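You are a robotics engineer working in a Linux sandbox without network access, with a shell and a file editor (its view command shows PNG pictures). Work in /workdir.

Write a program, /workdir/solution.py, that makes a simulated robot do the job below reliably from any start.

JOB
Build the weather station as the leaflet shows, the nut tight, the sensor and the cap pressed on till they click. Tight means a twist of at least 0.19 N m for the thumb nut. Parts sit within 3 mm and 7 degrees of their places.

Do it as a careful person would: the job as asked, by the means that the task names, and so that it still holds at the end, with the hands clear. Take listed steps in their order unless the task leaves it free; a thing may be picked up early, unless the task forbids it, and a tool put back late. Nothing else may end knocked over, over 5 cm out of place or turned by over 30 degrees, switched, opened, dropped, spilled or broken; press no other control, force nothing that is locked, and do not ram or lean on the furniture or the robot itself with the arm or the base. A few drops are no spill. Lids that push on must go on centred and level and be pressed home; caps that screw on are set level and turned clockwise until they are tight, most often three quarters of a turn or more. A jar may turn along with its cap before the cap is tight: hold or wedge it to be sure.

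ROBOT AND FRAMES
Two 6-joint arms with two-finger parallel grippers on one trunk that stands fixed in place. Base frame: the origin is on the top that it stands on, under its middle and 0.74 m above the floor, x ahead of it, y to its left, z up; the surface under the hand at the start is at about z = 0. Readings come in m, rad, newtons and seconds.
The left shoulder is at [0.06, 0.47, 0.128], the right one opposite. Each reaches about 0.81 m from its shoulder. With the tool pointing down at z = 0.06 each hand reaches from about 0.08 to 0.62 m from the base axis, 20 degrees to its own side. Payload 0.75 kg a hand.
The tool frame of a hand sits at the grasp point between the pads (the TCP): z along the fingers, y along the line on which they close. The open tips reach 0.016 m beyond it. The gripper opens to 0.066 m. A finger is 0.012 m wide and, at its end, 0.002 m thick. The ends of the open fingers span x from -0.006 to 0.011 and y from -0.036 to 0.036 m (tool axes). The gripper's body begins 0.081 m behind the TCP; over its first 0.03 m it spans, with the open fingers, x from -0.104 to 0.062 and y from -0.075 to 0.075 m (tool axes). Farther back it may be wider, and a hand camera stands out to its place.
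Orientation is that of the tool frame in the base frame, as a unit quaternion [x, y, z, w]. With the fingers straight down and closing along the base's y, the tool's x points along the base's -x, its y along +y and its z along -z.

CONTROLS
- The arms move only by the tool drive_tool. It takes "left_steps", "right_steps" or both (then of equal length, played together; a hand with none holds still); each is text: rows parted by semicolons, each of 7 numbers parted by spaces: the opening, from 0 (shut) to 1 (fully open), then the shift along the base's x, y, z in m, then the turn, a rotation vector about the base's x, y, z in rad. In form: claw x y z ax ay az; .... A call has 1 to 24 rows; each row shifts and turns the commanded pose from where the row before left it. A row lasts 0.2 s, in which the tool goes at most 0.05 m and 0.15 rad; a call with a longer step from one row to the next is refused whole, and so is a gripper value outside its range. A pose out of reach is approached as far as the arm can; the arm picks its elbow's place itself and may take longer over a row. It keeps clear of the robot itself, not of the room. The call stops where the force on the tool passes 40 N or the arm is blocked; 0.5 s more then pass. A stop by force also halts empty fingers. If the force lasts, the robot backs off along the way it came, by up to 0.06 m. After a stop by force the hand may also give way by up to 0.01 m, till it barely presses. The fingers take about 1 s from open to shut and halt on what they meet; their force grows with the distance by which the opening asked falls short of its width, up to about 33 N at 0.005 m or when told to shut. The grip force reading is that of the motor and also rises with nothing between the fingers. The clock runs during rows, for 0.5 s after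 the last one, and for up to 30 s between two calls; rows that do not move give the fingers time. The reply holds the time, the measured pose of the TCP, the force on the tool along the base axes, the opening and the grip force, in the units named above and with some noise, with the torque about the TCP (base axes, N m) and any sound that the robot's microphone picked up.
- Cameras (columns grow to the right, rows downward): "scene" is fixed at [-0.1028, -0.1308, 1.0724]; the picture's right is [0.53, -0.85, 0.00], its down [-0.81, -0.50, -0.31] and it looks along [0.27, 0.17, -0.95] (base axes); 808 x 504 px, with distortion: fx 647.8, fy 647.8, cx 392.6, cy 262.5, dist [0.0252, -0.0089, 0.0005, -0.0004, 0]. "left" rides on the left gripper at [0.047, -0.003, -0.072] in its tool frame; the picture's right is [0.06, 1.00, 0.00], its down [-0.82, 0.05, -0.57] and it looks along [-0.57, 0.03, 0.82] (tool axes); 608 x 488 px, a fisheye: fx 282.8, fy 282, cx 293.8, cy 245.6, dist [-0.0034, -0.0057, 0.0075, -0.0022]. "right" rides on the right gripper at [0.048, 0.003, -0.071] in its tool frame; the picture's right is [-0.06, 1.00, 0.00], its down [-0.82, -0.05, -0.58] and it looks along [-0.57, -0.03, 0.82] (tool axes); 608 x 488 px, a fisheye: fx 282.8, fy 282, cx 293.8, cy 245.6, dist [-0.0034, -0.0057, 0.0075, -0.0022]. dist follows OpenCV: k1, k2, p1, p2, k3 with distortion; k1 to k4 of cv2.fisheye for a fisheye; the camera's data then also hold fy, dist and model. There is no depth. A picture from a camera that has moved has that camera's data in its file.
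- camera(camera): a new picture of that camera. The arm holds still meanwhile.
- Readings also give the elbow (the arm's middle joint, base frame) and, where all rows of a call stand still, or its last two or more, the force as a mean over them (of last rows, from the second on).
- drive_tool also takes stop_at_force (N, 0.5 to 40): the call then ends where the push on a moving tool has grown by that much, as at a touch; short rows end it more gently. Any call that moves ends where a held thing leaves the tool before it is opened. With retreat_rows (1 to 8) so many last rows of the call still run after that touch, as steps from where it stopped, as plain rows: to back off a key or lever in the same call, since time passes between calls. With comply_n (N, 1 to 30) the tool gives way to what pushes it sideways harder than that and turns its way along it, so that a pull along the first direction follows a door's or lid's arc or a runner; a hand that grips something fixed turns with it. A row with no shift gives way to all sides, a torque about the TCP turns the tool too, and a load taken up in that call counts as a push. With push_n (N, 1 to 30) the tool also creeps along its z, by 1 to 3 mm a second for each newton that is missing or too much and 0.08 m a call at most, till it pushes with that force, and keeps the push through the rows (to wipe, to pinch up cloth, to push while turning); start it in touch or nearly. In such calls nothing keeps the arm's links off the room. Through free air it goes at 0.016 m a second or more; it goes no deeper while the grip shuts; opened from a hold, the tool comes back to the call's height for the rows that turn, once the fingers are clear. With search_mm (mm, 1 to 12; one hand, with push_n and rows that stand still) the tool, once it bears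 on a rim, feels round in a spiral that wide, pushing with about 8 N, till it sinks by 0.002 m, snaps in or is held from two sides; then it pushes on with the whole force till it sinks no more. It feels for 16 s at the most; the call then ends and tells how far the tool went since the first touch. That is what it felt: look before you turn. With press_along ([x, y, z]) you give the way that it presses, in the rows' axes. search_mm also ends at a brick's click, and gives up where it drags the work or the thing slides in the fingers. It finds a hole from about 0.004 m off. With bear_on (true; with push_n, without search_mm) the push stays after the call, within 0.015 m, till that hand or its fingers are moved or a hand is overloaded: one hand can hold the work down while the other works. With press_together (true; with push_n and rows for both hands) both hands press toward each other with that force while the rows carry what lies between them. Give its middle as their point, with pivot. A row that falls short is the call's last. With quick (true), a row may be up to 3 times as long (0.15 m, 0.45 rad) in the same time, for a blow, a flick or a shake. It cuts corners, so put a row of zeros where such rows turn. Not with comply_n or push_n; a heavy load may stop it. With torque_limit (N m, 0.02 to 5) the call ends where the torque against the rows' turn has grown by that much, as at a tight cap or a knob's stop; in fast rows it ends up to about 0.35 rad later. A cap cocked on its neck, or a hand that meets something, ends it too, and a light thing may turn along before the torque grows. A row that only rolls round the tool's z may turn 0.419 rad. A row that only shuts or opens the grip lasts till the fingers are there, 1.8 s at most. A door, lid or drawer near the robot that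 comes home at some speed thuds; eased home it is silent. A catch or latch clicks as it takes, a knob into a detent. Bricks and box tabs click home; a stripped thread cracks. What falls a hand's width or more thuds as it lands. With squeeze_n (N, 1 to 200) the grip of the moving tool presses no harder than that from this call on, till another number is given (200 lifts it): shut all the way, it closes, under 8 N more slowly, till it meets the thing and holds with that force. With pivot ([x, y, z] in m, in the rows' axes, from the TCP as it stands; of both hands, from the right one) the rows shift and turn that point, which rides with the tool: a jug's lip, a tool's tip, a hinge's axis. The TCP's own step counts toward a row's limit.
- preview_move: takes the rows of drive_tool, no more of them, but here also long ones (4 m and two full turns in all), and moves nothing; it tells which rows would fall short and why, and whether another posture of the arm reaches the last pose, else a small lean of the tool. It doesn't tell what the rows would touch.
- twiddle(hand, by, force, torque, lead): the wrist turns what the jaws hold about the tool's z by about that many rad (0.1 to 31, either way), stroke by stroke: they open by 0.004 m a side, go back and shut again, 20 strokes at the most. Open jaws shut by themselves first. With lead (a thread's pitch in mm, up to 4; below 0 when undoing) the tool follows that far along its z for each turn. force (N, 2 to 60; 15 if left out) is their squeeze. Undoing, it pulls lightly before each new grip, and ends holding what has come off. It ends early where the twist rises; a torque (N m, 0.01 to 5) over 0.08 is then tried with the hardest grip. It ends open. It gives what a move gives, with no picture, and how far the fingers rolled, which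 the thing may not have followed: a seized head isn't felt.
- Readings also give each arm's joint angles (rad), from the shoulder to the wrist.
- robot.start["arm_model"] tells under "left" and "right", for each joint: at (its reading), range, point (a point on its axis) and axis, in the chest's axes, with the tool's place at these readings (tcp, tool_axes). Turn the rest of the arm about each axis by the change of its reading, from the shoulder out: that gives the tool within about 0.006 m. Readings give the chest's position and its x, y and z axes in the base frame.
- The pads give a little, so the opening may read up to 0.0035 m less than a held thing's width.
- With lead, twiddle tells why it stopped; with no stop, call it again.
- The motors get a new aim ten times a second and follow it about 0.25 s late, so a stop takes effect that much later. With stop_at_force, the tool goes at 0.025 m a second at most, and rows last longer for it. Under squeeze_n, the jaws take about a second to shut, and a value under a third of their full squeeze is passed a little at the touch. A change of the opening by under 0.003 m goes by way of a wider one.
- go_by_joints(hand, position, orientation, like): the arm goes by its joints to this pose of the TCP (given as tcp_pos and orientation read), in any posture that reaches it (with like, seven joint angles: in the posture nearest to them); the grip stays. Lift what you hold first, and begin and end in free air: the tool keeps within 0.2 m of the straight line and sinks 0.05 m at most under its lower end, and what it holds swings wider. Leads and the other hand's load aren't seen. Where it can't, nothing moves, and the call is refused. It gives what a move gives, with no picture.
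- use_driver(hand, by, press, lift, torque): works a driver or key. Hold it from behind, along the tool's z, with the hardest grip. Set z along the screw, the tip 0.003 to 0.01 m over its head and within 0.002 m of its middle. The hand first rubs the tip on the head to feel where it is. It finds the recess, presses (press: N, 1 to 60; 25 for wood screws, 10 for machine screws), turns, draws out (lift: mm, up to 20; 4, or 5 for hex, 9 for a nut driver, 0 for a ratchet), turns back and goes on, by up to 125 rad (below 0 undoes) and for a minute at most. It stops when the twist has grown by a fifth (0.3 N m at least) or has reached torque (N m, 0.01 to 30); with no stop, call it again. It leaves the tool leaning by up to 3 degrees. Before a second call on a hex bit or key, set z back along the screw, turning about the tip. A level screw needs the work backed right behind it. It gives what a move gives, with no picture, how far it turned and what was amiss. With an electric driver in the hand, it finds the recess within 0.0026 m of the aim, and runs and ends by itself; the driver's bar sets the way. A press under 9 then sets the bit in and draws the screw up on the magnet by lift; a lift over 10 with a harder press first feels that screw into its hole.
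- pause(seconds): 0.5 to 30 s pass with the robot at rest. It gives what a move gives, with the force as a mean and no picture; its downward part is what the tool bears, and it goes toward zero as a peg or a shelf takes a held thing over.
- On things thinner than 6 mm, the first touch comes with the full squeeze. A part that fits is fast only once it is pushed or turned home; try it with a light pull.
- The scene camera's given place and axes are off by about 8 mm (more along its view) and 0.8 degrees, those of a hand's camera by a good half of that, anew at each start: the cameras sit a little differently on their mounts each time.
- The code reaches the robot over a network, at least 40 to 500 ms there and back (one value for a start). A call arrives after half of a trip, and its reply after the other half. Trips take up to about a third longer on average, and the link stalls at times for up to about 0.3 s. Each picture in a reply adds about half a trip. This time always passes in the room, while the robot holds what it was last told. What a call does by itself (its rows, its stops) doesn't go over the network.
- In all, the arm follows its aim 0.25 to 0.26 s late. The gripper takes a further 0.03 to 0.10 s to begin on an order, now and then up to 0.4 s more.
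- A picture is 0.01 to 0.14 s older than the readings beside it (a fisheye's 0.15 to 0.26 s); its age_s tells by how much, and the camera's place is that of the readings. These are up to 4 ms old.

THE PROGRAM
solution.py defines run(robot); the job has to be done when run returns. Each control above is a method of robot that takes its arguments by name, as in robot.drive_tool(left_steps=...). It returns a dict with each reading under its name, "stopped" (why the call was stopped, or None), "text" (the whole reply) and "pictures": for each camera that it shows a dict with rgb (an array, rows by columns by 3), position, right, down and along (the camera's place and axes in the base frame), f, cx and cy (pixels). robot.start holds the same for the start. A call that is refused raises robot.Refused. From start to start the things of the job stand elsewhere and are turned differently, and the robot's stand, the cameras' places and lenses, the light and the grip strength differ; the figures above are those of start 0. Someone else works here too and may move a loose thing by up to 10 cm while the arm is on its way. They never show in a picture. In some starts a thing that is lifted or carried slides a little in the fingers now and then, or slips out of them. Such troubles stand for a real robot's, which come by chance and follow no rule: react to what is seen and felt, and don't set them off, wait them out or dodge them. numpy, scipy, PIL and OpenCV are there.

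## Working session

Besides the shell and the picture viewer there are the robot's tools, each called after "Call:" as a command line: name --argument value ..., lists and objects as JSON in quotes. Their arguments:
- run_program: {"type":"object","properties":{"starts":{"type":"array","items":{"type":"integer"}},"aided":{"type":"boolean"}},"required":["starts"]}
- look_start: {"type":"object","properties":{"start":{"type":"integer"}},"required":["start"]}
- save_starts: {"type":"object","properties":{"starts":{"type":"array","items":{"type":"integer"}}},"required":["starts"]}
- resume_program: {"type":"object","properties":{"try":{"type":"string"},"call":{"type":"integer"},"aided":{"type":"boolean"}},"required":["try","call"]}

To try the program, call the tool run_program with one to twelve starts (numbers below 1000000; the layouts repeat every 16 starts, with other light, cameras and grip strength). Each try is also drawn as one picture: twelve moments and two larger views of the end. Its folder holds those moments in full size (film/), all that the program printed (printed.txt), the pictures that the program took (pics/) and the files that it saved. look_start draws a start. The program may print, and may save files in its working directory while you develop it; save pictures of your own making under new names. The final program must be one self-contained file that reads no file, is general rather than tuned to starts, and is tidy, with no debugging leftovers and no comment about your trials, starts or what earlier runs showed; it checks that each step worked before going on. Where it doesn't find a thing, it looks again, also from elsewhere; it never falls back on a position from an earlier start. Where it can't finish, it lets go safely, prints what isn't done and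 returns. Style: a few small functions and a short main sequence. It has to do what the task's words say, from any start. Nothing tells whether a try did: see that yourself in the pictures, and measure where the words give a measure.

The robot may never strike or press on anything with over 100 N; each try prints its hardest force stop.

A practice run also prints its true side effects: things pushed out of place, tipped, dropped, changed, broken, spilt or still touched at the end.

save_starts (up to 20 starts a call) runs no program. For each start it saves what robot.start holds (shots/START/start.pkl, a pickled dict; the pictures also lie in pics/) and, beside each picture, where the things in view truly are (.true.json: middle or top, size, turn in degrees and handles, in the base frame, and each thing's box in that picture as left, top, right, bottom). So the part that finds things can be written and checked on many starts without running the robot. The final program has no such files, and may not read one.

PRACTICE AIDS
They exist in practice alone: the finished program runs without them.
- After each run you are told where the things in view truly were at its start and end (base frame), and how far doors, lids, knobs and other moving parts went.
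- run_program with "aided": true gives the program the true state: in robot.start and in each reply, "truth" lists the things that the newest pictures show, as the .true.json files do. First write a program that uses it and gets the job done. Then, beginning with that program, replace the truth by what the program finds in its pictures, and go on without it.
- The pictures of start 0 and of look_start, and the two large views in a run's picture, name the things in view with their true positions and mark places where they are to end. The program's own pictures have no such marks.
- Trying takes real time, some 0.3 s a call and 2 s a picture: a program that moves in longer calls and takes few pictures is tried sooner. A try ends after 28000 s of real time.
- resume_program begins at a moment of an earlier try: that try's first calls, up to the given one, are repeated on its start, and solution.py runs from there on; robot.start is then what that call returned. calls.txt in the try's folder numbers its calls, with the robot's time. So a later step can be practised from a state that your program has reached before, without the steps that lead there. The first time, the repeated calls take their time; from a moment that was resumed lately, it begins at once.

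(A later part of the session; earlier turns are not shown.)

View /workdir/v/a.png

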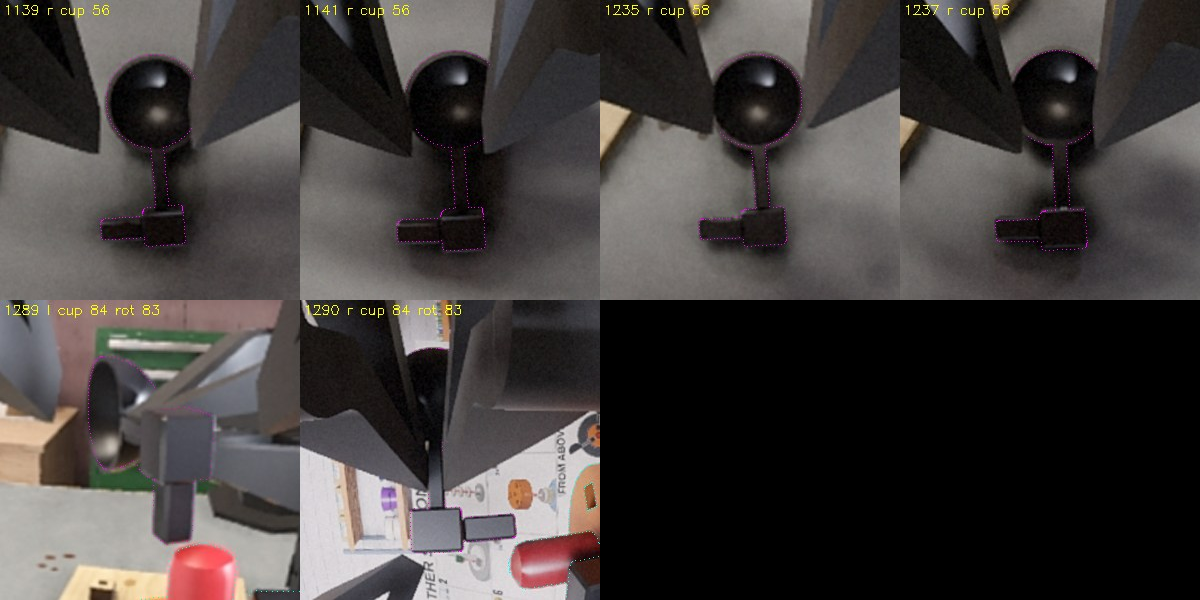

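```bash
cd /workdir && ls && cat build.sh && cat src/f.py && wc -l src/* && cat load.txt 2>/dev/null
```

```text
__pycache__
a1.py
a2.py
a3.py
a4.py
a5.py
a6.py
a7.py
a8.py
b1.py
b2.py
b3.py
b4.py
b5.py
b6.py
bound.pkl
build.sh
c1.py
c2.py
c3.py
dims.py
ed.py
fitk.py
fs.py
handled.txt
last.sh
lay.py
load.txt
mall.sh
mock.py
o1
o1.txt
o2
o2.txt
off.py
p.py
pics
q1.py
q2.py
q3.py
q4.py
q5.py
q6.py
q7.py
q8.py
q9.py
r1.py
r2.py
r3.py
r4.py
r4b.py
r5.py
r6.py
r7.py
r8.py
r8b.py
rep.sh
rp.py
runs
seg.sh
sfm.py
shots
smoke.py
solution.py
src
src_bak1
src_bak2
src_bak3
src_bak4
st.py
start0
t1.py
t2.py
t3.py
t4.py
t41.py
t42.py
t43.py
t44.py
t45.py
t46.py
t47.py
t5.py
t50.py
t51.py
t52.py
t53.py
t54.py
tools.py
v
#!/bin/bash
cd /workdir
if [ "$1" = final ]; then cat src/[0-9][0-9]_*.py | grep -v '#dev$' > solution.py
else cat src/[0-9][0-9]_*.py src/dev.py src/$1.py > solution.py; fi
python -m pyflakes solution.py 2>/dev/null | grep -i undefined; python -m py_compile solution.py; wc -l solution.py
def run(robot):
    arms,k=restore(robot); steps=list(STEPS); fresh=k is None
    try:
        if not fresh and Log.me.trouble: succeeds(arms,survey)
        if not fresh or succeeds(arms,survey):
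            del steps[:k or 0]
            while steps:
                Log.me.k=k=len(STEPS)-len(steps); say('STEP',steps[0][0]); save(arms,k)
                if k==STOP or not succeeds(arms,*steps[0][1:]): break
                steps.pop(0)
        if k!=STOP: succeeds(arms,withdraw_both)
    except Exception: say(traceback.format_exc()); print(traceback.format_exc()[-600:])
    print('left',len(steps),'t=%.0f cpu=%.0f'%(Log.me.t,time.process_time()))
STOP=99
   155 src/10_geometry.py
   166 src/20_views.py
   137 src/30_shapes.py
   155 src/40_fit.py
   186 src/42_find.py
    74 src/45_space.py
   218 src/50_arm.py
   155 src/55_look.py
   244 src/60_grasp.py
   247 src/70_build.py
    90 src/80_steps.py
     9 src/90_main.py
    62 src/dev.py
    46 src/e1.py
    34 src/e10.py
    11 src/e11.py
    23 src/e12.py
    28 src/e13.py
    36 src/e2.py
    15 src/e3.py
    22 src/e4.py
    39 src/e5.py
    14 src/e6.py
     9 src/e7.py
    13 src/e8.py
    17 src/e9.py
    14 src/f.py
    23 src/kin.py
    35 src/x_base.py
  2277 total
035_start60:t0 034_start48:t0
```

```bash
cd /workdir && cat src/60_grasp.py
```

```text
# ---------------------------------------------------------------- planning grips

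PAD, FINGERTIP = np.array([3.4, 0, 11]) * MM, np.array([8.5, 0, 15.3]) * MM
LIFT, SPARE, AWKWARD = 45 * MM, 14 * MM, 3
# A grip is the tool's pose in a part's axes, and width is that of the part between the fingers.
Plan = collections.namedtuple("Plan", "cost grip width arm part goal", defaults=[np.inf] + 5 * [None])


def spins(stride):
    return np.array([turned(angle * DEG * Z) for angle in range(0, 360, stride)])


def side_grips(width, low, tilts, yaws=range(0, 360, 15), pad=PAD):
    """Grips whose fingertips come down to this height, by tilts with their costs."""
    grips = []
    for (tilt, cost), yaw in itertools.product(tilts.items(), yaws):
        axes = pointing(yaw * DEG, tilt * DEG)
        height = low + 4.2 * np.cos(tilt * DEG) + 5 * np.sin(tilt * DEG)
        grips.append(Plan(cost, pose(height * MM * Z - axes @ pad, axes), width * MM))
    return grips


def cup_grips():
    """Grips that pinch a cup's arm from above and below, from its open side or from its round one."""
    grips = []
    for yaw, roll, depth in itertools.product((-100, -107, -114, 99), (90, -90), (1.5, -1)):
        axes = pointing(yaw * DEG, 90 * DEG, roll * DEG)
        cost = ((abs(yaw) - 90) / 22) ** 2 + 1.5 * (axes[0, 0] > 0) + 2 * (depth < 0)
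        grips.append(Plan(cost, pose(16.5 * MM * X - axes @ (PAD - depth * MM * Z), axes), 4.2 * MM))
    return grips


def waist(width, middle, yaws=range(0, 360, 15), axes=UPRIGHT):
    """The poses, from all sides, of pads that pinch a part across this middle."""
    return [Plan(0, pose(middle * MM, axes @ pointing(yaw * DEG, tilt * DEG)), width * MM) for yaw in yaws for tilt in range(0, 360, 10)]


def rough_grips(part):
    """Grips from above that will do to move a part, however it lies; some of them rock it a little."""
    for plan, rock in itertools.product(WAISTS[part.kind], (0, -8, 8)):
        tool = part.pose @ plan.grip @ turned(rock * DEG * X) @ pose(-PAD)
        tilt = angle_between(tool[:3, 2], -Z)
        if tilt < 55 * DEG and abs(tool[2, 1]) < 0.25:
            grip = inverse(part.pose) @ raised(tool, (1.5 + 3 * tilt) * MM)
            yield Plan(tilt ** 2 + 10 * tool[2, 1] ** 2 + abs(rock) / 5, grip, plan.width)


GRIPS = {"sensor": side_grips(14, 10, {40: 0, 50: 0.1, 60: 0.4}, (90, -90)) + side_grips(14, 8, {50: 1, 60: 1}, (90, -90), PAD + 3 * MM * Z),
         "louvre": side_grips(56, 2.5, {35: 0, 20: 0.3, 50: 0.6, 0: 0.8}),
         "roof": side_grips(56, 2.5, {20: 0, 35: 0.1, 0: 0.5, 50: 0.6}),
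         "nut": side_grips(25.4, 5.5, {20: 0, 35: 0.1, 0: 0.2, 50: 0.6}),
         "bearing": side_grips(21.6, 1.2, {15: 0, 0: 0.2, 30: 0.2, 45: 0.6}),
         "hub": side_grips(52, 7, {20: 0, 35: 0.2, 0: 0.3, 50: 0.6}),
         "cap": side_grips(13.4, 10, {15: 0, 0: 0.2, 35: 0.3, 50: 0.7, 70: 1.5}),
         "cup": cup_grips(),
         "foot": side_grips(5.8, 150, {20: 0, 0: 0.1, 40: 0.2, 60: 0.6}),
         "rotor": side_grips(52, 10, {0: 0, 15: 1}, pad=PAD * Z)}
WAISTS = {"sensor": waist(14, 12.7 * Z, (90, -90)) + waist(8.8, 12.7 * Z, (0, 180)),
          "louvre": waist(56, 4.3 * Z), "roof": waist(56, 4.3 * Z), "nut": waist(25.4, 9.3 * Z),
          "bearing": waist(21.6, 3.5 * Z), "hub": waist(52, 10.5 * Z), "cap": waist(13.4, 12 * Z),
          "cup": waist(32.2, 43.2 * X + Y, [*range(-45, 46, 15), *range(135, 226, 15)], ON_FACE)}
MEETINGS = [pose([0.25, 0, 0.3], axes) @ spin for axes in (ON_FACE, ON_FACE.T) for spin in spins(30)]
ALIKE = collections.defaultdict(lambda: spins(15), sensor=spins(180), cup=spins(360))


def like(frame, model, kind):
    """The frame, spun about its z to face as the model does if a thing of this kind is round."""
    return frame @ turned((len(ALIKE[kind]) > 2) * bearing_of(frame[:3, :3].T @ model[:3, 0]) * Z)


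def backed(tool, distance):
    return shifted(tool, -distance * tool[:3, 2])


def raised(frame, height):
    return shifted(frame, height * Z)


def over(tool):
    """The pose from which a hand comes in to grip."""
    return raised(backed(tool, 25 * MM), 50 * MM)


def cheapest(plans):
    return min(plans, key=lambda plan: plan.cost, default=Plan())


def takings(arms, part, grips=None):
    """The ways in which the part can be taken, the easiest first."""
    plans, bodies = [], arms[0].things if part.kind == "rotor" else without(arms[0].things, part)
    for plan, arm in itertools.product(grips or GRIPS[part.kind], arms):
        strain = arm.strain([part.pose @ plan.grip, over(part.pose @ plan.grip)], plan.width + SPARE, bodies)
        plans += [plan._replace(cost=plan.cost + strain, arm=arm, part=part)] if strain < np.inf else []
    return sorted(plans, key=lambda plan: plan.cost)


def plan_move(plans, goals, way_to):
    """The best of these takings for any of the goals, which come with their costs; way_to gives the part's poses on its way."""
    best = Plan()
    for plan, (worth, goal) in itertools.product(plans, goals):
        if plan.cost + worth < best.cost - 0.1:
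            strain = plan.arm.strain(way_to(goal) @ plan.grip, plan.width + SPARE, without(plan.arm.things, plan.part))
            best = cheapest([best, plan._replace(cost=plan.cost + worth + strain, goal=goal)])
    return best


def from_above(rise):
    return lambda goal: [raised(goal, height) for height in np.linspace(0, rise, 2 + int(rise / 0.06))]


def straight_from(start, lift):
    return lambda goal: [stepped(raised(start, lift), share * step_between(start, goal)) for share in np.linspace(0, 1, 8)]


def crowding(spots, things):
    """For each spot on the table, how close a thing set down there would be to the others."""
    gaps = np.array([thing.distance(spots) for thing in things]) - 50 * MM
    return np.sum(np.where(gaps < 8 * MM, np.inf, 3 * np.maximum(1 - gaps / 0.08, 0) ** 2), axis=0)


# ---------------------------------------------------------------- taking and setting down

def take(plan):
    """Comes in on the part, looking at it twice, and grips it."""
    _, grip, width, arm, part, _ = plan
    say("plan", part.kind, arm.hand, float(plan.cost), float(np.arccos(-grip[2, 2]) / DEG), arm.model.joints(part.pose @ grip), arm.model.joints(plan.goal @ grip))  #dev
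    arm.width, arm.opening, part.handled, views = width, width + SPARE, True, []
    arm.claim([part.pose @ grip, over(part.pose @ grip)])
    arm.travel(over(part.pose @ grip))
    for distance in (35 * MM, 22 * MM):
        views.append(arm.look())
        seek(views, part, spread(3, 1, 2, 6), without(arm.things, part), pose(part.middle()))
        if part.match < 0.55:
            raise Trouble(f"the {part.kind} is no longer where it was")
        if arm.other.held:
            arm.other.grip = inverse(arm.other.tool) @ part.pose
        arm.slide(backed(part.pose @ grip, distance))
    arm.slide(backed(part.pose @ grip, MM))
    arm.settle(part.pose @ grip, 1.2 * MM, 1.2 * MM, PAD)
    if length(apply(arm.tool, PAD) - apply(part.pose @ grip, PAD)) > 5 * MM:
        arm.slide(backed(arm.tool, LIFT))
        raise Trouble(f"the fingers cannot get at the {part.kind}")
    arm.open_to(0)
    say("gap", arm.gap / MM, float(width / MM))  #dev
    if not arm.grips():
        raise Trouble(f"the fingers missed the {part.kind}")
    arm.held, arm.grip, arm.taken_from = part, inverse(arm.tool) @ part.pose, part.pose
    arm.grip[:3, 3] -= apply(arm.grip @ grip, PAD)[1] * Y


def let_go(arm):
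    """Takes the load off the fingers, opens them and draws the hand back."""
    arm.press(0)
    arm.held = None
    arm.open_to(arm.gap + SPARE)
    arm.slide(backed(arm.tool, LIFT))


def set_down(arm, goal):
    part = arm.held
    for height in (4 * MM, -MM):
        arm.slide(raised(goal @ inverse(arm.grip), height), pace=5 * MM, free=False)
    let_go(arm)
    part.pose = goal


def carry(arm, goal, rise=LIFT):
    arm.slide(raised(arm.tool, LIFT if arm.tool[2, 3] < 0.1 else 15 * MM))
    arm.travel(raised(goal @ inverse(arm.grip), rise))


def shift(plan, lift):
    """Moves a thing on a short straight way, just over the others or, with no lift, where it stands."""
    take(plan)
    tools = straight_from(plan.part.pose, lift)(plan.goal) @ inverse(plan.arm.grip)
    plan.arm.taken_from = plan.part.pose if lift else None
    plan.arm.claim(tools)
    plan.arm.slide(*tools, pace=20 * MM, free=lift > 0)
    set_down(plan.arm, plan.goal) if lift else let_go(plan.arm)
    plan.part.pose = plan.goal


def plan_hand_over(plans, goals):
    """The plans of two hands that pass a part between them in the air, on its way to one of the goals."""
    best = Plan(), Plan()
    for plan, meeting in itertools.product(plans[::len(plans) // 10 + 1], MEETINGS):
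        first, part, now = plan_move([plan], [(0, meeting)], from_above(0)), plan.part, plan.part.pose
        if first.cost < best[0].cost + best[1].cost - 0.3:
            hand, part.pose = placed(plan.grip, hand_balls(plan.width + SPARE / 2)), meeting
            grips = [way for way in GRIPS[part.kind] if ball_gap(hand, placed(way.grip, hand_balls(way.width))) > 0.3 * plan.width]
            second = plan_move(takings([plan.arm.other], part, grips), goals, from_above(LIFT)) if grips else Plan()
            best, part.pose = min(best, (first, second), key=lambda pair: pair[0].cost + pair[1].cost), now
    return best


def hand_over(first, second):
    take(first)
    carry(first.arm, first.goal, 0)
    take(second)
    second.arm.taken_from = second.goal
    let_go(first.arm)


def open_places(arms, part, arm):
    """Poses in the open, in this arm's reach, at which the part rests well and is easy to take, with their costs."""
    others, goals, now = without(arm.things, part), [], part.pose
    spots = np.array([(x, side * y, 0) for x in np.r_[0.1:0.46:0.03] for y in np.r_[0:0.4:0.03] for side in (1, -1)])
    costs = (crowding(spots, others) + 5 * abs(length(spots - the(others, "foot").pose[:3, 3]) - 0.2) + 3 * length(spots - part.middle())
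             + 20 * np.maximum(length(spots - shoulder(arm.hand)) - 0.52, 0) + arm.whim * DICE.random(len(spots)))
    for spot, axes in itertools.product(spots[np.argsort(costs)[:20:5]], RESTS[part.kind]):
        part.pose = resting(part.kind, pose(spot, axes), others)
        if (worth := cheapest(takings(arms, part)).cost) < AWKWARD:
            goals += [(worth + 300 * part.middle()[2], part.pose @ spin) for spin in ALIKE[part.kind]]
    part.pose = now
    return goals


def lay_out(arms, part):
    """Moves an awkwardly placed part into the open. One that lies upside down goes from hand to hand on the way."""
    plans = takings(arms, part, [*rough_grips(part), *GRIPS[part.kind]])[:80]
    if not plans:
        raise Trouble(f"no hand can get at the {part.kind}")
    plan = plan_move(plans, open_places(arms, part, plans[0].arm), from_above(LIFT))
    if plan.arm:
        take(plan)
    elif not takings(arms, part):
        first, plan = plan_hand_over(plans, open_places(arms, part, plans[0].arm.other))
        if plan.arm:
            hand_over(first, plan)
    if plan.arm:
        carry(plan.arm, plan.goal)
        set_down(plan.arm, plan.goal)


def free_hand(arm):
    """Puts back what the hand still holds, unless that is in its place already, and opens it."""
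    if arm.held and arm.grips() and arm.taken_from is not None:
        goal, arm.taken_from = arm.taken_from, None
        carry(arm, goal)
        set_down(arm, goal)
    elif arm.opening == 0:
        let_go(arm)
```

```bash
cd /workdir && cat src/70_build.py src/80_steps.py src/90_main.py
```

```text
# ---------------------------------------------------------------- putting a part in its place

# Where a kind of part goes: onto which base, into which seats in the base's axes, how far over a seat it first
# meets the base, how hard it is pushed home (N) and how far from its seat it may then be seen.
Place = collections.namedtuple("Place", "kind base seats depth pushes leeway", defaults=((4,), 2.7 * MM))
HOVER = 20 * MM
WORKPLACE = np.array([0.215, 0.03, 0])


def plan_for(place, plans):
    goals = [(0, place.base.pose @ seat @ spin) for seat in place.seats for spin in ALIKE[place.kind]]
    return plan_move(plans, goals, from_above(place.depth + HOVER))


def measure(arm, base):
    """Finds how the held part sits in the hand, and where the thing is that it goes onto."""
    if not arm.grips():
        raise Trouble(f"the {arm.held.kind} has slipped")
    observe(arm, base, arm.held, spread(2.5, 2.5, 5, 5))
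    arm.grip = inverse(arm.tool) @ arm.held.pose


def nose_of(part):
    return min(solid.corners[:, 2].min() for solid in part.shape) * Z


def insert(arm, base, seat, depth):
    """Lowers the held part into its seat; where it meets an edge, it lifts a little and aims anew."""
    part, nose = arm.held, nose_of(arm.held)

    def tool_at(height):
        return like(base.pose @ raised(seat, height), part.pose, part.kind) @ inverse(arm.grip)

    def height_now():
        return (inverse(base.pose @ seat) @ part.pose)[2, 3]

    def sinks_to(height):
        arm.slide(tool_at(height), pace=4 * MM, free=False)
        say("dip", height / MM, (apply(inverse(base.pose @ seat) @ part.pose, nose) - nose) / MM, arm.force)  #dev
        return height_now() < height + 3.5 * MM

    for _ in range(9):
        if arm.clicked():
            return
        measure(arm, base)
        height = min(height_now(), depth)
        if height < depth - 3 * MM:
            arm.taken_from = None
            if height < 4.5 * MM:
                return
        arm.slide(tool_at(height + 7 * MM))
        measure(arm, base)
        arm.settle(tool_at(height + 3.5 * MM), 0.5 * MM, 1.5 * MM, apply(arm.grip, nose))
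        for stop in np.linspace(height - 5 * MM, -2 * MM, 2 + int(height / (14 * MM))):
            if not any(sinks_to(stop) for _ in range(3)) or not arm.grips():
                break
    raise Trouble(f"the {part.kind} does not go into its place")


def sits(arm, part, place, seat):
    """Whether both hands' pictures show the part in this seat. If it is not even near, it counts as lost."""
    base = place.base
    part.pose = like(base.pose @ seat, part.pose, part.kind)
    views = observe(arm, base)
    part.pose = like(base.pose @ seat, part.pose, part.kind)
    fit(views, {part: spread(2, 4, 5, 5), base: STEADY}, without(arm.things, part, base))
    miss = inverse(base.pose @ seat) @ part.pose
    say("seated", part.kind, miss[:3, 3] / MM, angle_between(miss[:3, 2], Z) / DEG)  #dev
    if part.match < 0.5 or miss[2, 3] < -place.leeway - 2 * MM:
        part.pose = NOWHERE
    return part.pose is not NOWHERE and max(length(miss[:2, 3]), miss[2, 3]) < place.leeway and angle_between(miss[:3, 2], Z) < 12 * DEG


def over_seats(parts, place):
    return [part for part in parts if any(length((inverse(place.base.pose @ seat) @ part.pose)[:2, 3]) < 6 * MM for seat in place.seats)]


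def make_handy(arms, place, plans):
    """Turns the rotor, or turns the foot and stands it where both hands reach it well, if that makes the work much easier."""
    base, now = place.base, place.base.pose
    spots, costs, lift = now[None, :3, 3], np.zeros(1), 0
    if base.kind == "foot":
        spots, lift = np.array([now[:3, 3], *itertools.product(np.r_[0.17:0.3:0.01], np.r_[-0.12:0.16:0.01], [0])]), 35 * MM
        costs = length((spots - WORKPLACE) / [0.04, 0.06, 1]) ** 2 + crowding(spots, without(arms[0].things, base))

    def cost_at(frame):
        base.pose = frame
        cost, base.pose = plan_for(place, plans).cost, now
        return cost + 0.2 * length(step_between(now, frame)[3:])

    staying, plan = costs[0] + cost_at(now) - 1, Plan()
    if staying > costs.min() + cheapest(plans).cost:
        goals = [(costs.min() + cost_at(goal), goal) for goal in pose(spots[costs.argmin()]) @ spins(15)]
        plan = plan_move(takings(arms, base), [goal for goal in goals if goal[0] < staying], straight_from(now, lift))
        say("handy", base.kind, float(costs[0]), float(staying), float(costs.min()), spots[costs.argmin()] / MM, float(min(g[0] for g in goals)), float(plan.cost))  #dev
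    if plan.arm:
        shift(plan, lift)
        look_over(arms, place)
        save(arms, f"handy{Log.me.k}")  #dev


def look_over(arms, place):
    """Has both hands look at the seats, and finds the base anew."""
    mouths = apply(place.base.pose, np.array(place.seats)[:, :3, 3])
    reach = Body(place.kind, pose()).shape[0].radius + 8 * MM
    for arm in arms:
        watch(arm, np.vstack([mouths + reach * heading(angle) + 8 * MM * Z for angle in range(6)]), [arm.tool], 35 * DEG)
    observe(arms[0], place.base, spin=180)


def choose(arms, place):
    """The plan for the part that is easiest to bring, after getting it and the base to where they are handy."""
    parts = without(of_kind(arms[0].things, place.kind), *lost(arms[0].things))
    if not parts:
        raise Trouble(f"no {place.kind} is to be seen")
    part = min(parts, key=lambda part: cheapest(takings(arms, part)).cost)
    for bearable in (AWKWARD, -1):
        if cheapest(takings(arms, part)).cost > bearable:
            lay_out(arms, part)
        if place.kind in ("sensor", "cup"):
            make_handy(arms, place, takings(arms, part))
        plan = plan_for(place, takings(arms, part))
        if plan.arm:
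            break
    return plan


def bring(arms, place):
    """Takes a part and holds it over its seat, with the other hand looking on. One that is stuck there comes first."""
    stuck = over_seats(of_kind(arms[0].things, place.kind), place)
    plan = plan_for(place, takings(arms, stuck[0])) if stuck else choose(arms, place)
    if not plan.arm:
        raise Trouble(f"no hand can bring the {place.kind} to its place")
    tools = from_above(place.depth + HOVER)(plan.goal @ plan.grip)[::-1]
    points = plan.goal[:3, 3] + nose_of(plan.part) + np.outer([0, place.depth + MM, place.depth + 12 * MM], Z)
    look_on = functools.partial(watch, plan.arm, points, tools + [backed(tools[-1], LIFT)], (40 if place.kind == "cup" else 20) * DEG)
    take(plan)
    look_on()
    if not stuck:
        carry(plan.arm, plan.goal, place.depth + HOVER)
        look_on()
    return plan.arm, plan.part, inverse(place.base.pose) @ plan.goal


def put_on(arms, place):
    """Gets a part into its place and makes sure that it sits there. One that went astray may be there already."""
    parts = of_kind(arms[0].things, place.kind)
    if place.kind == "cup" or lost(parts) or over_seats(parts, place):
        look_over(arms, place)
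    for part, seat in itertools.product(over_seats(parts, place) + lost(parts), place.seats):
        if sits(arms[0], part, place, seat):
            return part
    arm, part, seat = bring(arms, place)
    insert(arm, place.base, seat, place.depth)
    for force in place.pushes:
        if not arm.clicked():
            arm.press(force)
    let_go(arm)
    if not sits(arm, part, place, seat):
        raise Trouble(f"the {part.kind} does not sit in its place")
    return part


def join(arms, base, part):
    """From now on the part counts as a piece of the base."""
    base.take_on(part, inverse(base.pose) @ part.pose)
    arms[0].things.remove(part)
    for arm in arms:
        arm.heard = ""


def press_till_click(arms, part, base):
    """Presses on the part's top with the edge of the shut fingertips."""
    def tool_at(axes, height):
        top = apply(part.pose, (20 * MM + height) * Z)
        return pose(top + MM * unit((base.pose[:3, 3] - top) * (X + Y)) - axes @ FINGERTIP, axes)

    choices = [(arm, pointing(yaw * DEG, tilt * DEG)) for arm in arms for yaw in range(0, 360, 15) for tilt in (30, 40, 50)]
    arm, axes = min(choices, key=lambda choice: choice[0].strain(from_above(LIFT)(tool_at(choice[1], 0)), 0, without(arms[0].things, part)))
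    arm.opening, tools = 0, [tool_at(axes, height) for height in (10 * MM, 30 * MM, 0)]
    arm.travel(backed(tools[0], 25 * MM))
    watch(arm, part.corners(), tools, 20 * DEG)
    for force in (15, 22, 28, 33):
        arm.slide(tool_at(axes, 8 * MM), free=False)
        observe(arm, base, part)
        arm.settle(tool_at(axes, 2.5 * MM), 0.8 * MM, 1.5 * MM, FINGERTIP)
        arm.slide(tool_at(axes, -4 * MM), pace=4 * MM, free=False)
        say("touch", apply(inverse(part.pose) @ arm.tool, FINGERTIP) / MM, arm.force)  #dev
        arm.press(force)
        say("press", force, apply(inverse(part.pose) @ arm.tool, FINGERTIP) / MM, arm.force, arm.heard)  #dev
        arm.press(-1)
        if arm.clicked():
            break
    arm.slide(backed(tools[0], 25 * MM))
    observe(arm, base, part)


# ---------------------------------------------------------------- the thumb nut

NUT_SEAT, TIGHT = 124 * MM, 0.3
_, NUT_GRIP, NUT_WIDTH, *_ = side_grips(25.4, 4, {0: 0}, pad=PAD * [0.3, 0, 1])[0]


def grip_nut(arm, nut, foot):
    """Grips the nut with the wrist wound back, and tells how far it still is over its seat."""
    arm.roll_to(-2.8)
    observe(arm, foot, nut, spread(4, 1, 1, 1))
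    arm.settle(like(pose(nut.pose[:3, 3]), arm.tool @ inverse(NUT_GRIP), "nut") @ NUT_GRIP, MM, 1.5 * MM, PAD * Z)
    arm.open_to(0)
    if not arm.grips():
        raise Trouble("the fingers missed the nut")
    return (inverse(foot.pose) @ nut.pose)[2, 3] - NUT_SEAT


def turn_nut(arm, nut, foot, angle, push, **options):
    """One stroke, pushing down so that the foot does not turn along. Tells whether it ended at the torque limit."""
    before = apply(arm.tool, PAD * Z)
    arm.press(push)
    stopped = arm.roll_to(arm.q[5] + angle, 0.1 + angle / 28, **options)["stopped"]
    show(arm, foot, "roll")  #dev
    arm.press(-1)
    for body in (nut, foot):
        body.pose = shifted(body.pose, (apply(arm.tool, PAD * Z) - before) * (X + Y))
    arm.open_to(NUT_WIDTH + SPARE)
    arm.slide(raised(arm.tool, 9 * MM), free=False)
    return "torque" in (stopped or "")


def tighten(arms, nut, foot):
    """Runs the nut down in long, light strokes, and turns on in short ones till it resists with the torque TIGHT."""
    arm = nearest(arms, nut)
    tools = [arm.model.tool(np.r_[arm.model.joints(nut.pose @ NUT_GRIP)[:5], roll]) for roll in np.linspace(-2.8, 2.8, 15)]
    arm.width, arm.opening = NUT_WIDTH, NUT_WIDTH + SPARE
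    arm.travel(raised(tools[0], 55 * MM))
    watch(arm, nut.corners()[::8], tools, 5 * DEG)
    arm.slide(raised(tools[0], 6 * MM))
    for stroke in range(36):
        if grip_nut(arm, nut, foot) > 0.9 * MM:
            turn_nut(arm, nut, foot, 5.6, 5 + stroke / 4, torque_limit=0.2)
        elif turn_nut(arm, nut, foot, 1.1, 25, torque_limit=TIGHT):
            grip_nut(arm, nut, foot)
            turn_nut(arm, nut, foot, 0.35, 25)  # The wrist springs back after a stop, so the last stroke has none.
            arm.slide(raised(arm.tool, 55 * MM))
            return
    raise Trouble("the nut does not get tight")


# ---------------------------------------------------------------- the leaflet's steps

MAST_TOP = 172
SLOT = pose(np.array([0, -18.9, 19.5]) * MM)
SOCKETS = [spin @ pose(np.array([17, 0, 27.8]) * MM) for spin in spins(120)]


def on_mast(arms, kind, height, **options):
    return Place(kind, the(arms[0].things, "foot"), [pose(height * MM * Z)], (MAST_TOP - height) * MM, **options)


def mount_sensor(arms):
    place = Place("sensor", the(arms[0].things, "foot"), [SLOT], 5.5 * MM, (10,))
    sensor = put_on(arms, place)
    save(arms, "slot")  #dev
    if not arms[0].clicked():
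        press_till_click(arms, sensor, place.base)
    if not arms[0].clicked():
        raise Trouble("the sensor has not clicked")
    join(arms, place.base, sensor)


def stack(arms, kind, height):
    place = on_mast(arms, kind, height)
    join(arms, place.base, put_on(arms, place))


def mount_nut(arms):
    place = on_mast(arms, "nut", 131.5, leeway=9 * MM)
    nut = put_on(arms, place)
    save(arms, "thread")  #dev
    tighten(arms, nut, place.base)
    join(arms, place.base, nut)


def mount_hub(arms):
    put_on(arms, on_mast(arms, "hub", HUB_SEAT)).kind = "rotor"


def mount_cap(arms):
    place = Place("cap", the(arms[0].things, "rotor"), [pose(23.4 * MM * Z)], 7.9 * MM, (10, 18, 28), 2.2 * MM)
    cap = put_on(arms, place)
    if not arms[0].clicked():
        raise Trouble("the cap has not clicked")
    join(arms, place.base, cap)


def mount_cup(arms):
    rotor = the(arms[0].things, "rotor")
    place = Place("cup", rotor, [seat for seat in SOCKETS if rotor.distance(apply(rotor.pose, seat[None, :3, 3])) > 0], 14.6 * MM)
    join(arms, rotor, put_on(arms, place))


STEPS = [("the sensor", mount_sensor),
         *[(f"louvre {k + 1}", stack, "louvre", 44.2 + 16 * k) for k in range(4)],
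         ("the roof", stack, "roof", 108.2),
         ("the nut", mount_nut),
         ("the bearing", stack, "bearing", 138),
         ("the hub", mount_hub),
         ("the cap", mount_cap),
         *[(f"cup {k + 1}", mount_cup) for k in range(3)]]
TRIES = 6


def make_arms(robot):
    things = [Body("unseen", pose()), Body("post", pose()), *[Body("stand", pose(shoulder(hand) * (X + Y))) for hand in SIDE],
              Body("board", NOWHERE), *[Body(kind, NOWHERE) for kind in PARTS for _ in range(PARTS[kind])]]
    left, right = arms = [Arm(robot, hand, things) for hand in SIDE]
    left.other, right.other = right, left
    return arms


def succeeds(arms, step, *arguments):
    """Carries out a step. After trouble it frees the hands, looks round and tries again in another way."""
    for failures in range(TRIES):
        try:
            for arm in sorted(arms, key=lambda arm: bool(arm.held)):
                arm.whim = 0.5 * failures
                free_hand(arm)
            if failures:
                survey(arms)
            step(arms, *arguments)
            return True
        except (Trouble, arms[0].robot.Refused) as trouble:
            print(f"Trouble: {trouble}"[:150])
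            say("TROUBLE", trouble, [f.name for f in traceback.extract_tb(trouble.__traceback__)])  #dev
            save(arms, f"t{Log.me.n}")  #dev
    return False


def run(robot):
    arms, steps = make_arms(robot), list(STEPS)
    if succeeds(arms, survey):
        while steps and succeeds(arms, *steps[0][1:]):
            steps.pop(0)
    succeeds(arms, withdraw_both)
    print(f"Not done: {', '.join(step[0] for step in steps)}." if steps else "The weather station is built.")
```

```bash
cd /workdir && cat src/50_arm.py src/55_look.py
```

```text
# ---------------------------------------------------------------- driving an arm

OPEN = 66 * MM
STILL = np.zeros(6)
BEARING = 20  # An upward force over this, in N, is more than the joints' friction: the hand bears on something.


def pointing(yaw, tilt=0.0, roll=0.0):
    """The axes of a tool that points down, then leans by tilt toward the heading yaw."""
    return turn(yaw * Z) @ turn((np.pi - tilt) * Y) @ turn(roll * Z)


class Arm:
    """One arm. Its joints sag and stick, so it keeps count of its command and aims beyond its goals."""
    SAG = np.array([0, 2.75, 2.35, 10, 5, 0]) * 1e-3
    STICK = np.array([2.0, 2.8, 6.8, 2.3, 3.0, 2.0]) * 1e-3
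    STICK_UNDER_WEIGHT = np.array([0, 1.55, 0, 0, 0, 0]) * 1e-3
    SOFTNESS = np.array([5, 4.2, 4.2, 15, 10, 50]) * 1e-3

    def __init__(self, robot, hand, things):
        self.robot, self.hand, self.things = robot, hand, things
        self.model, self.barred = ArmModel(hand), Body("barred", pose(shoulder(hand) * (X + Y)))
        self.other = self.held = self.grip = self.taken_from = None
        self.opening, self.width, self.trim, self.heard, self.whim = OPEN, 0, np.zeros(6), "", 0
        self.note(robot.start)
        self.aim = chain(hand, self.felt)[0]
        self.stated_mount = inverse(chain(hand, self.q)[0]) @ stated_camera(robot.start["pictures"][hand])

    def note(self, reply):
        """Takes in the readings. The joints' torques tell what angles the motors are asked for: felt."""
        read = pose(reply[f"{self.hand}_tcp_pos"], Rotation.from_quat(reply[f"{self.hand}_orientation"]).as_matrix())
        self.stand_at(joints_for(self.hand, read))
        self.gap, self.force = reply[f"{self.hand}_finger_gap"], np.array(reply[f"{self.hand}_wrist_force"])
        _, points, axes = chain(self.hand, self.q)
        torques = np.cross(axes, points[3] - points) @ self.force + axes @ reply[f"{self.hand}_ft_torque"]
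        self.twist = -torques[5]  #dev
        self.heard += reply.get("heard") or ""
        self.felt = self.beyond(self.q, 0) - self.trim - self.SOFTNESS * torques

    def clicked(self):
        return self.heard.rfind("snap") > self.heard.rfind("pop")

    def grips(self):
        return max(self.width - 5 * MM, 1.5 * MM) < self.gap < self.width + 2 * MM

    def stand_at(self, q):
        self.q, self.tool = q, self.model.tool(q)
        if self.held:
            self.held.pose = self.tool @ self.grip

    def beyond(self, q, senses):
        """The joint angles to ask for so that joints turning in these senses come to rest at q."""
        weight = weight_torques(*chain(self.hand, q))
        return q + self.trim - self.SAG * weight + senses * (self.STICK + self.STICK_UNDER_WEIGHT * abs(weight))

    def drive(self, steps, **options):
        """Plays these rows. A stop changes the commands of both arms."""
        rows = [" ".join(f"{value:.6f}" for value in (min(self.opening / OPEN, 1), *step)) for step in steps]
        self.aim = functools.reduce(stepped, steps, self.aim)
        for first in range(0, len(rows), 24):
            reply = self.robot.drive_tool(**{f"{self.hand}_steps": ";".join(rows[first:first + 24])}, **options)
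            self.note(reply)
            self.other.note(reply)
            if reply["stopped"] or "out of reach" in reply["text"]:
                for arm in (self, self.other):
                    arm.aim, arm.trim = chain(arm.hand, arm.felt)[0], np.zeros(6)
                break
        return reply

    def open_to(self, opening):
        self.opening = opening
        self.drive([STILL, STILL])

    def follow(self, way, pace=45 * MM, free=True):
        """Passes these joint angles and slackens the command, lest the joints creep on. Free ways trim the aim."""
        way = np.clip(way, *FULL_RANGE)
        senses = np.tanh(np.diff([self.q, *way], axis=0) / 0.002)
        aims, steps = [joints_for(self.hand, self.aim), *map(self.beyond, way, senses)], []
        for start, end in zip(aims, aims[1:]):
            for count in itertools.count(2):
                tools = [chain(self.hand, q)[0] for q in np.linspace(start, end, count)]
                part = np.array([step_between(a, b) for a, b in zip(tools, tools[1:])])
                if length(part[:, :3]).max() < pace and length(part[:, 3:]).max() < 3 * pace:
                    steps += list(part)
                    break
        slacken = step_between(tools[-1], chain(self.hand, self.beyond(way[-1], 0))[0])
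        reply = self.drive(steps + [STILL, STILL, slacken])
        drift = np.clip(wrapped(joints_for(self.hand, self.aim) - self.felt), -0.05, 0.05)
        say("drift", drift) if abs(drift).max() > 0.04 else 0  #dev
        self.trim = np.clip(self.trim + 0.5 * free * abs(senses[-1]) * (way[-1] - self.q), drift - 0.006, drift + 0.006)
        if free and (reply["stopped"] or abs(way[-1] - self.q).max() > 0.2):
            raise Trouble(reply["stopped"] or f"the {self.hand} arm did not get where it was sent")

    def slide(self, *tools, pace=10 * MM, free=True):
        """Goes to these poses in straight lines."""
        way = []
        for start, end in zip((self.tool, *tools), tools):
            step = step_between(start, end)
            shares = np.linspace(0, 1, int(length(step[:3]) / (16 * MM) + length(step[3:]) / 0.2) + 2)[1:]
            way += [self.model.joints(stepped(start, share * step)) for share in shares]
        if abs(np.diff([self.q, *way], axis=0)).max() > 0.8:
            raise Trouble(f"the {self.hand} arm cannot follow a straight line there")
        self.follow(way, pace, free)

    def settle(self, tool, across, up, point=np.zeros(3)):
        """Corrects till this point of the tool is where the pose puts it, with as few of the coarse joints as will do."""
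        allowed = np.array([across, across, up, *[1.2 * DEG] * 3])
        for _ in range(8):
            miss = step_between(self.tool @ pose(point), tool @ pose(point)) / allowed
            say("settle", (miss * allowed)[:3] / MM, (miss * allowed)[3:] / DEG)  #dev
            if max(length(miss[:2]), *abs(miss[2:])) < 1:
                return
            if self.force[2] > BEARING:
                return self.press(0)
            _, points, axes = chain(self.hand, self.q)
            slopes = np.hstack([np.cross(axes, apply(self.tool, point) - points), axes]) / allowed
            for coarse in ((0, 0, 0), (0, 0, 1), (1, 0, 0), (0, 1, 0), (0, 1, 1), (1, 1, 1)):
                change = np.linalg.lstsq(slopes.T * [*coarse, 1, 1, 1], miss)[0]
                if length(miss - change @ slopes) < 0.7:
                    break
            self.follow([self.q + change])

    def press(self, force):
        """Has the fingertips, held up where they are, press down with this force."""
        _, points, axes = chain(self.hand, self.q)
        self.follow([self.q - force * self.SOFTNESS * np.cross(axes, apply(self.tool, PAD) - points)[:, 2]], 10 * MM, free=False)

    def roll_to(self, angle, stride=0.38, **options):
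        count = int(abs(angle - self.q[5]) / stride) + 1
        return self.drive([np.r_[0, 0, 0, self.aim[:3, 2] * (angle - self.q[5]) / count]] * count, **options)

    def balls(self, q=None, gap=None):
        """The balls that fill the hand with what it holds, and those of the links."""
        q = self.q if q is None else q
        balls = hand_balls(self.gap if gap is None else gap)
        if self.held:
            balls = np.vstack([balls, placed(self.grip, self.held.balls())])
        return placed(self.model.tool(q), balls), link_balls(self.hand, q)

    def own_room(self, q, hand, links):
        """How far the hand is from its upper arm, and from the room round the stand that the robot bars to an open hand."""
        read = placed(chain(self.hand, q)[0], hand_balls(OPEN))
        return min(ball_gap(hand, links[:8]), np.min(self.barred.distance(read[:, :3]) - read[:, 3]))

    def room(self, q, others=np.zeros((0, 4))):
        """How far the arm is at these joint angles from the things, the other balls, itself and the axis of its stand."""
        hand, links = self.balls(q)
        whole, wrist = np.vstack([hand, links[3:]]), chain(self.hand, q)[1][3] - shoulder(self.hand)
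        return min(body_gaps(whole, without(self.things, self.held)).min(), ball_gap(whole, others),
                   self.own_room(q, hand, links), wrist @ heading(q[0]) - 40 * MM)

    def strain(self, tools, gap, bodies):
        """How awkward a way through these poses is among these bodies: 0 with room all round, infinite if it cannot be taken."""
        roughly, worst = np.array([joints_for(self.hand, tool) for tool in tools]), 0
        if slack(roughly) < -0.2 or abs(np.diff(roughly, axis=0)).max() > 0.9:
            return np.inf
        for tool in tools:
            q = self.model.joints(tool, 2)
            hand, links = placed(tool, hand_balls(min(gap, OPEN))), link_balls(self.hand, q)
            whole = np.vstack([hand, links[3:]])
            gaps, far = body_gaps(whole, bodies), np.minimum(abs((whole[:, :3] - tool[:3, 3]) @ tool[:3, 2] - 13 * MM), 0.1)
            ease = min(slack(q) / 0.35, (self.own_room(q, hand, links) - 3 * MM) / (20 * MM), 1)
            if ease < 0 or np.any(gaps < 0.06 * far - 1.5 * MM):
                return np.inf
            worst = max(worst, np.sum(np.maximum(1 - gaps / (3 * MM + 0.2 * far), 0) ** 2) + 3 * (1 - ease) ** 2)
        return worst + self.whim * DICE.random()

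    def way_to(self, q, others):
        return find_way(lambda at: self.room(at, others), self.q, q)

    def travel(self, tool):
        """Goes to this pose by a free way; the other arm steps aside if it has to."""
        q = self.model.joints(tool)
        others = np.vstack(self.other.balls())
        way = self.way_to(q, others) if self.other.held or ball_gap(np.vstack(self.balls(q)), others) > 10 * MM else None
        if way is None and not self.other.held:
            self.other.withdraw()
            way = self.way_to(q, np.vstack(self.other.balls()))
        if way is None or slack(q) < -0.1:
            raise Trouble(f"the {self.hand} arm finds no free way")
        self.follow(way)

    def withdraw(self):
        """Goes back to the arm's own side."""
        way = self.way_to(self.model.joints(survey_pose(self.hand, *REST)), np.vstack(self.other.balls()))
        if way is None:
            raise Trouble(f"the {self.hand} arm finds no way back")
        self.follow(way)

    def sweep(self, tools):
        """The balls that fill the arm at these poses."""
        return np.vstack([balls for tool in tools for balls in self.balls(self.model.joints(tool), OPEN)])

    def claim(self, tools):
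        """Has the other arm keep clear of these poses."""
        if ball_gap(self.sweep(tools), np.vstack(self.other.balls())) < 15 * MM and not self.other.held:
            self.other.withdraw()

    def look(self):
        reply = self.robot.camera(camera=self.hand)
        picture, self.heard = reply["pictures"][self.hand], self.heard + (reply.get("heard") or "")
        self.stand_at(joints_for(self.hand, stated_camera(picture) @ inverse(self.stated_mount)))
        view = View(picture, self.model, self.q, self.gap)
        view.hands.append(fingers(self.other.tool, self.other.gap))
        view.n = self.robot.n  #dev
        return view


def stated_camera(picture):
    axes = Rotation.from_matrix(np.transpose([picture["right"], picture["down"], picture["along"]]))
    return pose(picture["position"], axes.as_matrix())


def slack(q):
    """How far the joints are from the ends of their ranges."""
    return min((q - JOINT_RANGE[0]).min(), (JOINT_RANGE[1] - q).min())


# ---------------------------------------------------------------- looking

# Poses of the left tool: x, y, z, then yaw, tilt and roll in degrees. The right tool takes their mirror images.
REST = (0.27, 0.38, 0.24, 10, 0, 0)
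SURVEY = [(0.30, 0.30, 0.25, 0, 0, 0), (0.30, 0.44, 0.22, -15, -10, 0), (0.30, 0.42, 0.13, 55, 35, 0),
          (0.22, 0.31, 0.22, 135, -15, 0), (0.07, 0.22, 0.23, 120, -20, 0), (-0.02, 0.20, 0.24, 130, 5, 0),
          (0.10, 0.21, 0.24, 20, 10, 0), (0.19, 0.15, 0.25, 60, -25, 0), (0.27, 0.05, 0.25, 20, 25, 0),
          (0.33, 0.19, 0.26, 10, -22, 0), (0.30, 0.14, 0.29, 35, 70, 75), (0.29, 0.15, 0.29, 75, 65, -70),
          (0.27, 0.15, 0.25, 115, 20, 0), (0.30, 0.24, 0.24, -50, 15, 0), (0.22, 0.29, 0.15, 20, 30, 0)]
STEADY = spread(3, 1, 0.6, 4)
HUB_SEAT = 140.7


def survey_pose(hand, x, y, z, yaw, tilt, roll):
    return pose([x, y * SIDE[hand], z], pointing(-SIDE[hand] * yaw * DEG, tilt * DEG, SIDE[hand] * roll * DEG))


def withdraw_both(arms):
    for arm in sorted(arms, key=lambda arm: -arm.tool[1, 3] * SIDE[arm.hand]):
        arm.withdraw()


def look_from(arm, tools):
    """The view from the first of these poses that the arm has room for, if any."""
    for tool in tools:
        q = arm.model.joints(tool)
        if slack(q) > -0.1 and arm.room(q) > 10 * MM:
            arm.travel(tool)
            return [arm.look()]
    return []


def look_all_round(arms, stray):
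    """Views of the whole table, from places that lie by about stray off the usual ones."""
    withdraw_both(arms)
    return [view for arm, row in itertools.product(arms, SURVEY)
            for view in look_from(arm, [stepped(survey_pose(arm.hand, *row), DICE.normal(0, stray, 6) * [1, 1, 0.3, 3, 3, 6])])]


def look_closely(arms, part):
    """Views of the part from three sides."""
    arm, views = nearest(arms, part), []
    for side in (60, 180, 300):
        tools = [viewpoint(part.middle(), (side + aside) * DEG, elevation * DEG, distance, squint * DEG)
                 for distance, elevation, aside, squint in itertools.product((0.15, 0.21), (35, 50, 65), (0, 35, -35), (30, 50))]
        views += look_from(arm, [tool for tool in tools if slack(joints_for(arm.hand, tool)) > 0.1])
    return views


def nearest(arms, part):
    return min(arms, key=lambda arm: length(shoulder(arm.hand) - part.pose[:3, 3]))


def get_bearings(arms, views):
    """Calibrates the arms, and puts the leaflet in the place of the unseen room."""
    things, models, matches = arms[0].things, [arm.model for arm in arms], match_views(views)
    if calibrate(models, views, matches) > 0.002:
        raise Trouble("the cameras could not be calibrated")
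    level(models, views, landmarks(views, matches))
    things[:] = without(things, *of_kind(things, "unseen")) + [find_leaflet(landmarks(views, matches))]
    for arm in arms:
        arm.stand_at(arm.q)


def survey(arms):
    """Finds all that is on the table; for what it misses it looks once more, from other places."""
    things = arms[0].things
    for _ in range(2):
        first = bool(of_kind(things, "unseen"))
        views = look_all_round(arms, 0 if first else 25 * MM)
        if first:
            get_bearings(arms, views)
        take_stock(views, things)
        say("stock", *[f"{b.kind} {b.match:.2f} {(b.pose[:3, 3] / MM).round()}" for b in of_kind(things, "board", *PARTS)])  #dev
        for part in without(of_kind(things, *FALLEN), *lost(things)):
            if part.handled or part.match < SURE:
                find_rest(views + look_closely(arms, part), part, without(things, part))
        if not lost(things):
            break
    for rotor in of_kind(things, "rotor"):
        rotor.pose = like(raised(the(things, "foot").pose, HUB_SEAT * MM), rotor.pose, "rotor")


def the(things, kind):
    thing = of_kind(things, kind)[0]
    if thing.pose is NOWHERE:
        raise Trouble(f"the {kind} is nowhere to be seen")
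    return thing


def viewpoint(point, azimuth, elevation, distance, squint):
    """The tool's pose whose camera sees the point from this direction, by squint off the line of the fingers."""
    axes = pointing(azimuth + np.pi, np.pi / 2 - elevation - squint)
    eye = point + distance * (np.cos(elevation) * heading(azimuth) + np.sin(elevation) * Z)
    return pose(eye - axes @ CAMERA_MOUNT["left"][:3, 3], axes)


def eye_of(tool):
    return apply(tool, CAMERA_MOUNT["left"][:3, 3])


def in_sight(eye, points, balls, bodies):
    """The share of the points that neither the balls nor the bodies hide from the eye."""
    lines = points[:, None] + unit(eye - points)[:, None] * np.arange(5, 130, 4)[:, None] * MM
    probes = np.column_stack([lines.reshape(-1, 3), np.zeros(lines[..., 0].size)])
    gaps = np.minimum((cdist(probes[:, :3], balls[:, :3]) - balls[:, 3]).min(axis=1), body_gaps(probes, bodies))
    return np.mean(gaps.reshape(len(points), -1).min(axis=1) > 0)


def watch(worker, points, tools, elevation):
    """Takes the idle arm to where it sees the points across the worker's own view, clear of the worker's coming poses."""
    arm, middle = worker.other, np.median(points, axis=0)
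    sweep, hand = worker.sweep([worker.tool, *tools]), placed(tools[0], hand_balls(worker.gap))
    bodies = without(arm.things, worker.held)
    own = unit(eye_of(tools[0]) - middle)

    def flaw(tool):
        line, sights = eye_of(tool) - middle, unit(apply(inverse(tool @ CAMERA_MOUNT[arm.hand]), points))
        return (2 * (unit(line) @ own) ** 2 + 2 * (np.arcsin(unit(line)[2]) - elevation) ** 2 + 6 * abs(length(line) - 0.14)
                + 0.25 * (tool is not arm.tool) + 5 * max(np.arccos(sights[:, 2].min()) - 0.6, 0))

    choices = [viewpoint(middle, azimuth * DEG, elevation + rise * DEG, distance, squint * DEG) for azimuth in range(0, 360, 15)
               for rise in (-10, 0, 15) for distance in (0.14, 0.17, 0.21, 0.27) for squint in (5, 25, 45)]
    best, least = None, np.inf
    for tool in sorted([arm.tool] + choices, key=flaw):
        if flaw(tool) < least and slack(joints_for(arm.hand, tool)) > 0.05 and arm.room(arm.model.joints(tool, 2), sweep) > 18 * MM:
            blocked = 1 - in_sight(eye_of(tool), points, np.vstack([hand, placed(tool, hand_balls(arm.gap)[:2 * len(FINGER)])]), bodies)
            best, least = min((best, least), (tool, flaw(tool) + 4 * blocked), key=lambda choice: choice[1])
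    say("watch", least, best is arm.tool)  #dev
    if best is None:
        raise Trouble("there is no place to watch from")
    if best is not arm.tool:
        arm.travel(best)


def observe(arm, base, part=None, doubt=STEADY, spin=24):
    """Fits the base, and a part that is on it or in this arm's hand, in new pictures of both hands."""
    views, spreads = [arm.other.look(), arm.look()], {part: doubt, base: STEADY} if part else {base: STEADY}
    priors = {body: body.pose for body in spreads}
    seek(views, base, STEADY, without(arm.things, base))
    if base.kind == "rotor":
        base.pose = best_spin(views, base, arm.things, spin)
        fit(views, {base: STEADY}, without(arm.things, base), reach=1.5 * MM)
    if part:
        if part is not arm.held:
            part.pose = base.pose @ inverse(priors[base]) @ part.pose
        seek(views, part, doubt, without(arm.things, part), arm.tool @ pose(PAD, ON_FACE) if part is arm.held else None)
        fit(views, spreads, without(arm.things, *spreads), reach=1.5 * MM)
    if missing := [body.kind for body in spreads if body.match < 0.45]:
        for body in spreads:
            body.pose = priors[body]
        raise Trouble(f"the {missing[0]} is not where it should be")
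    return views
```

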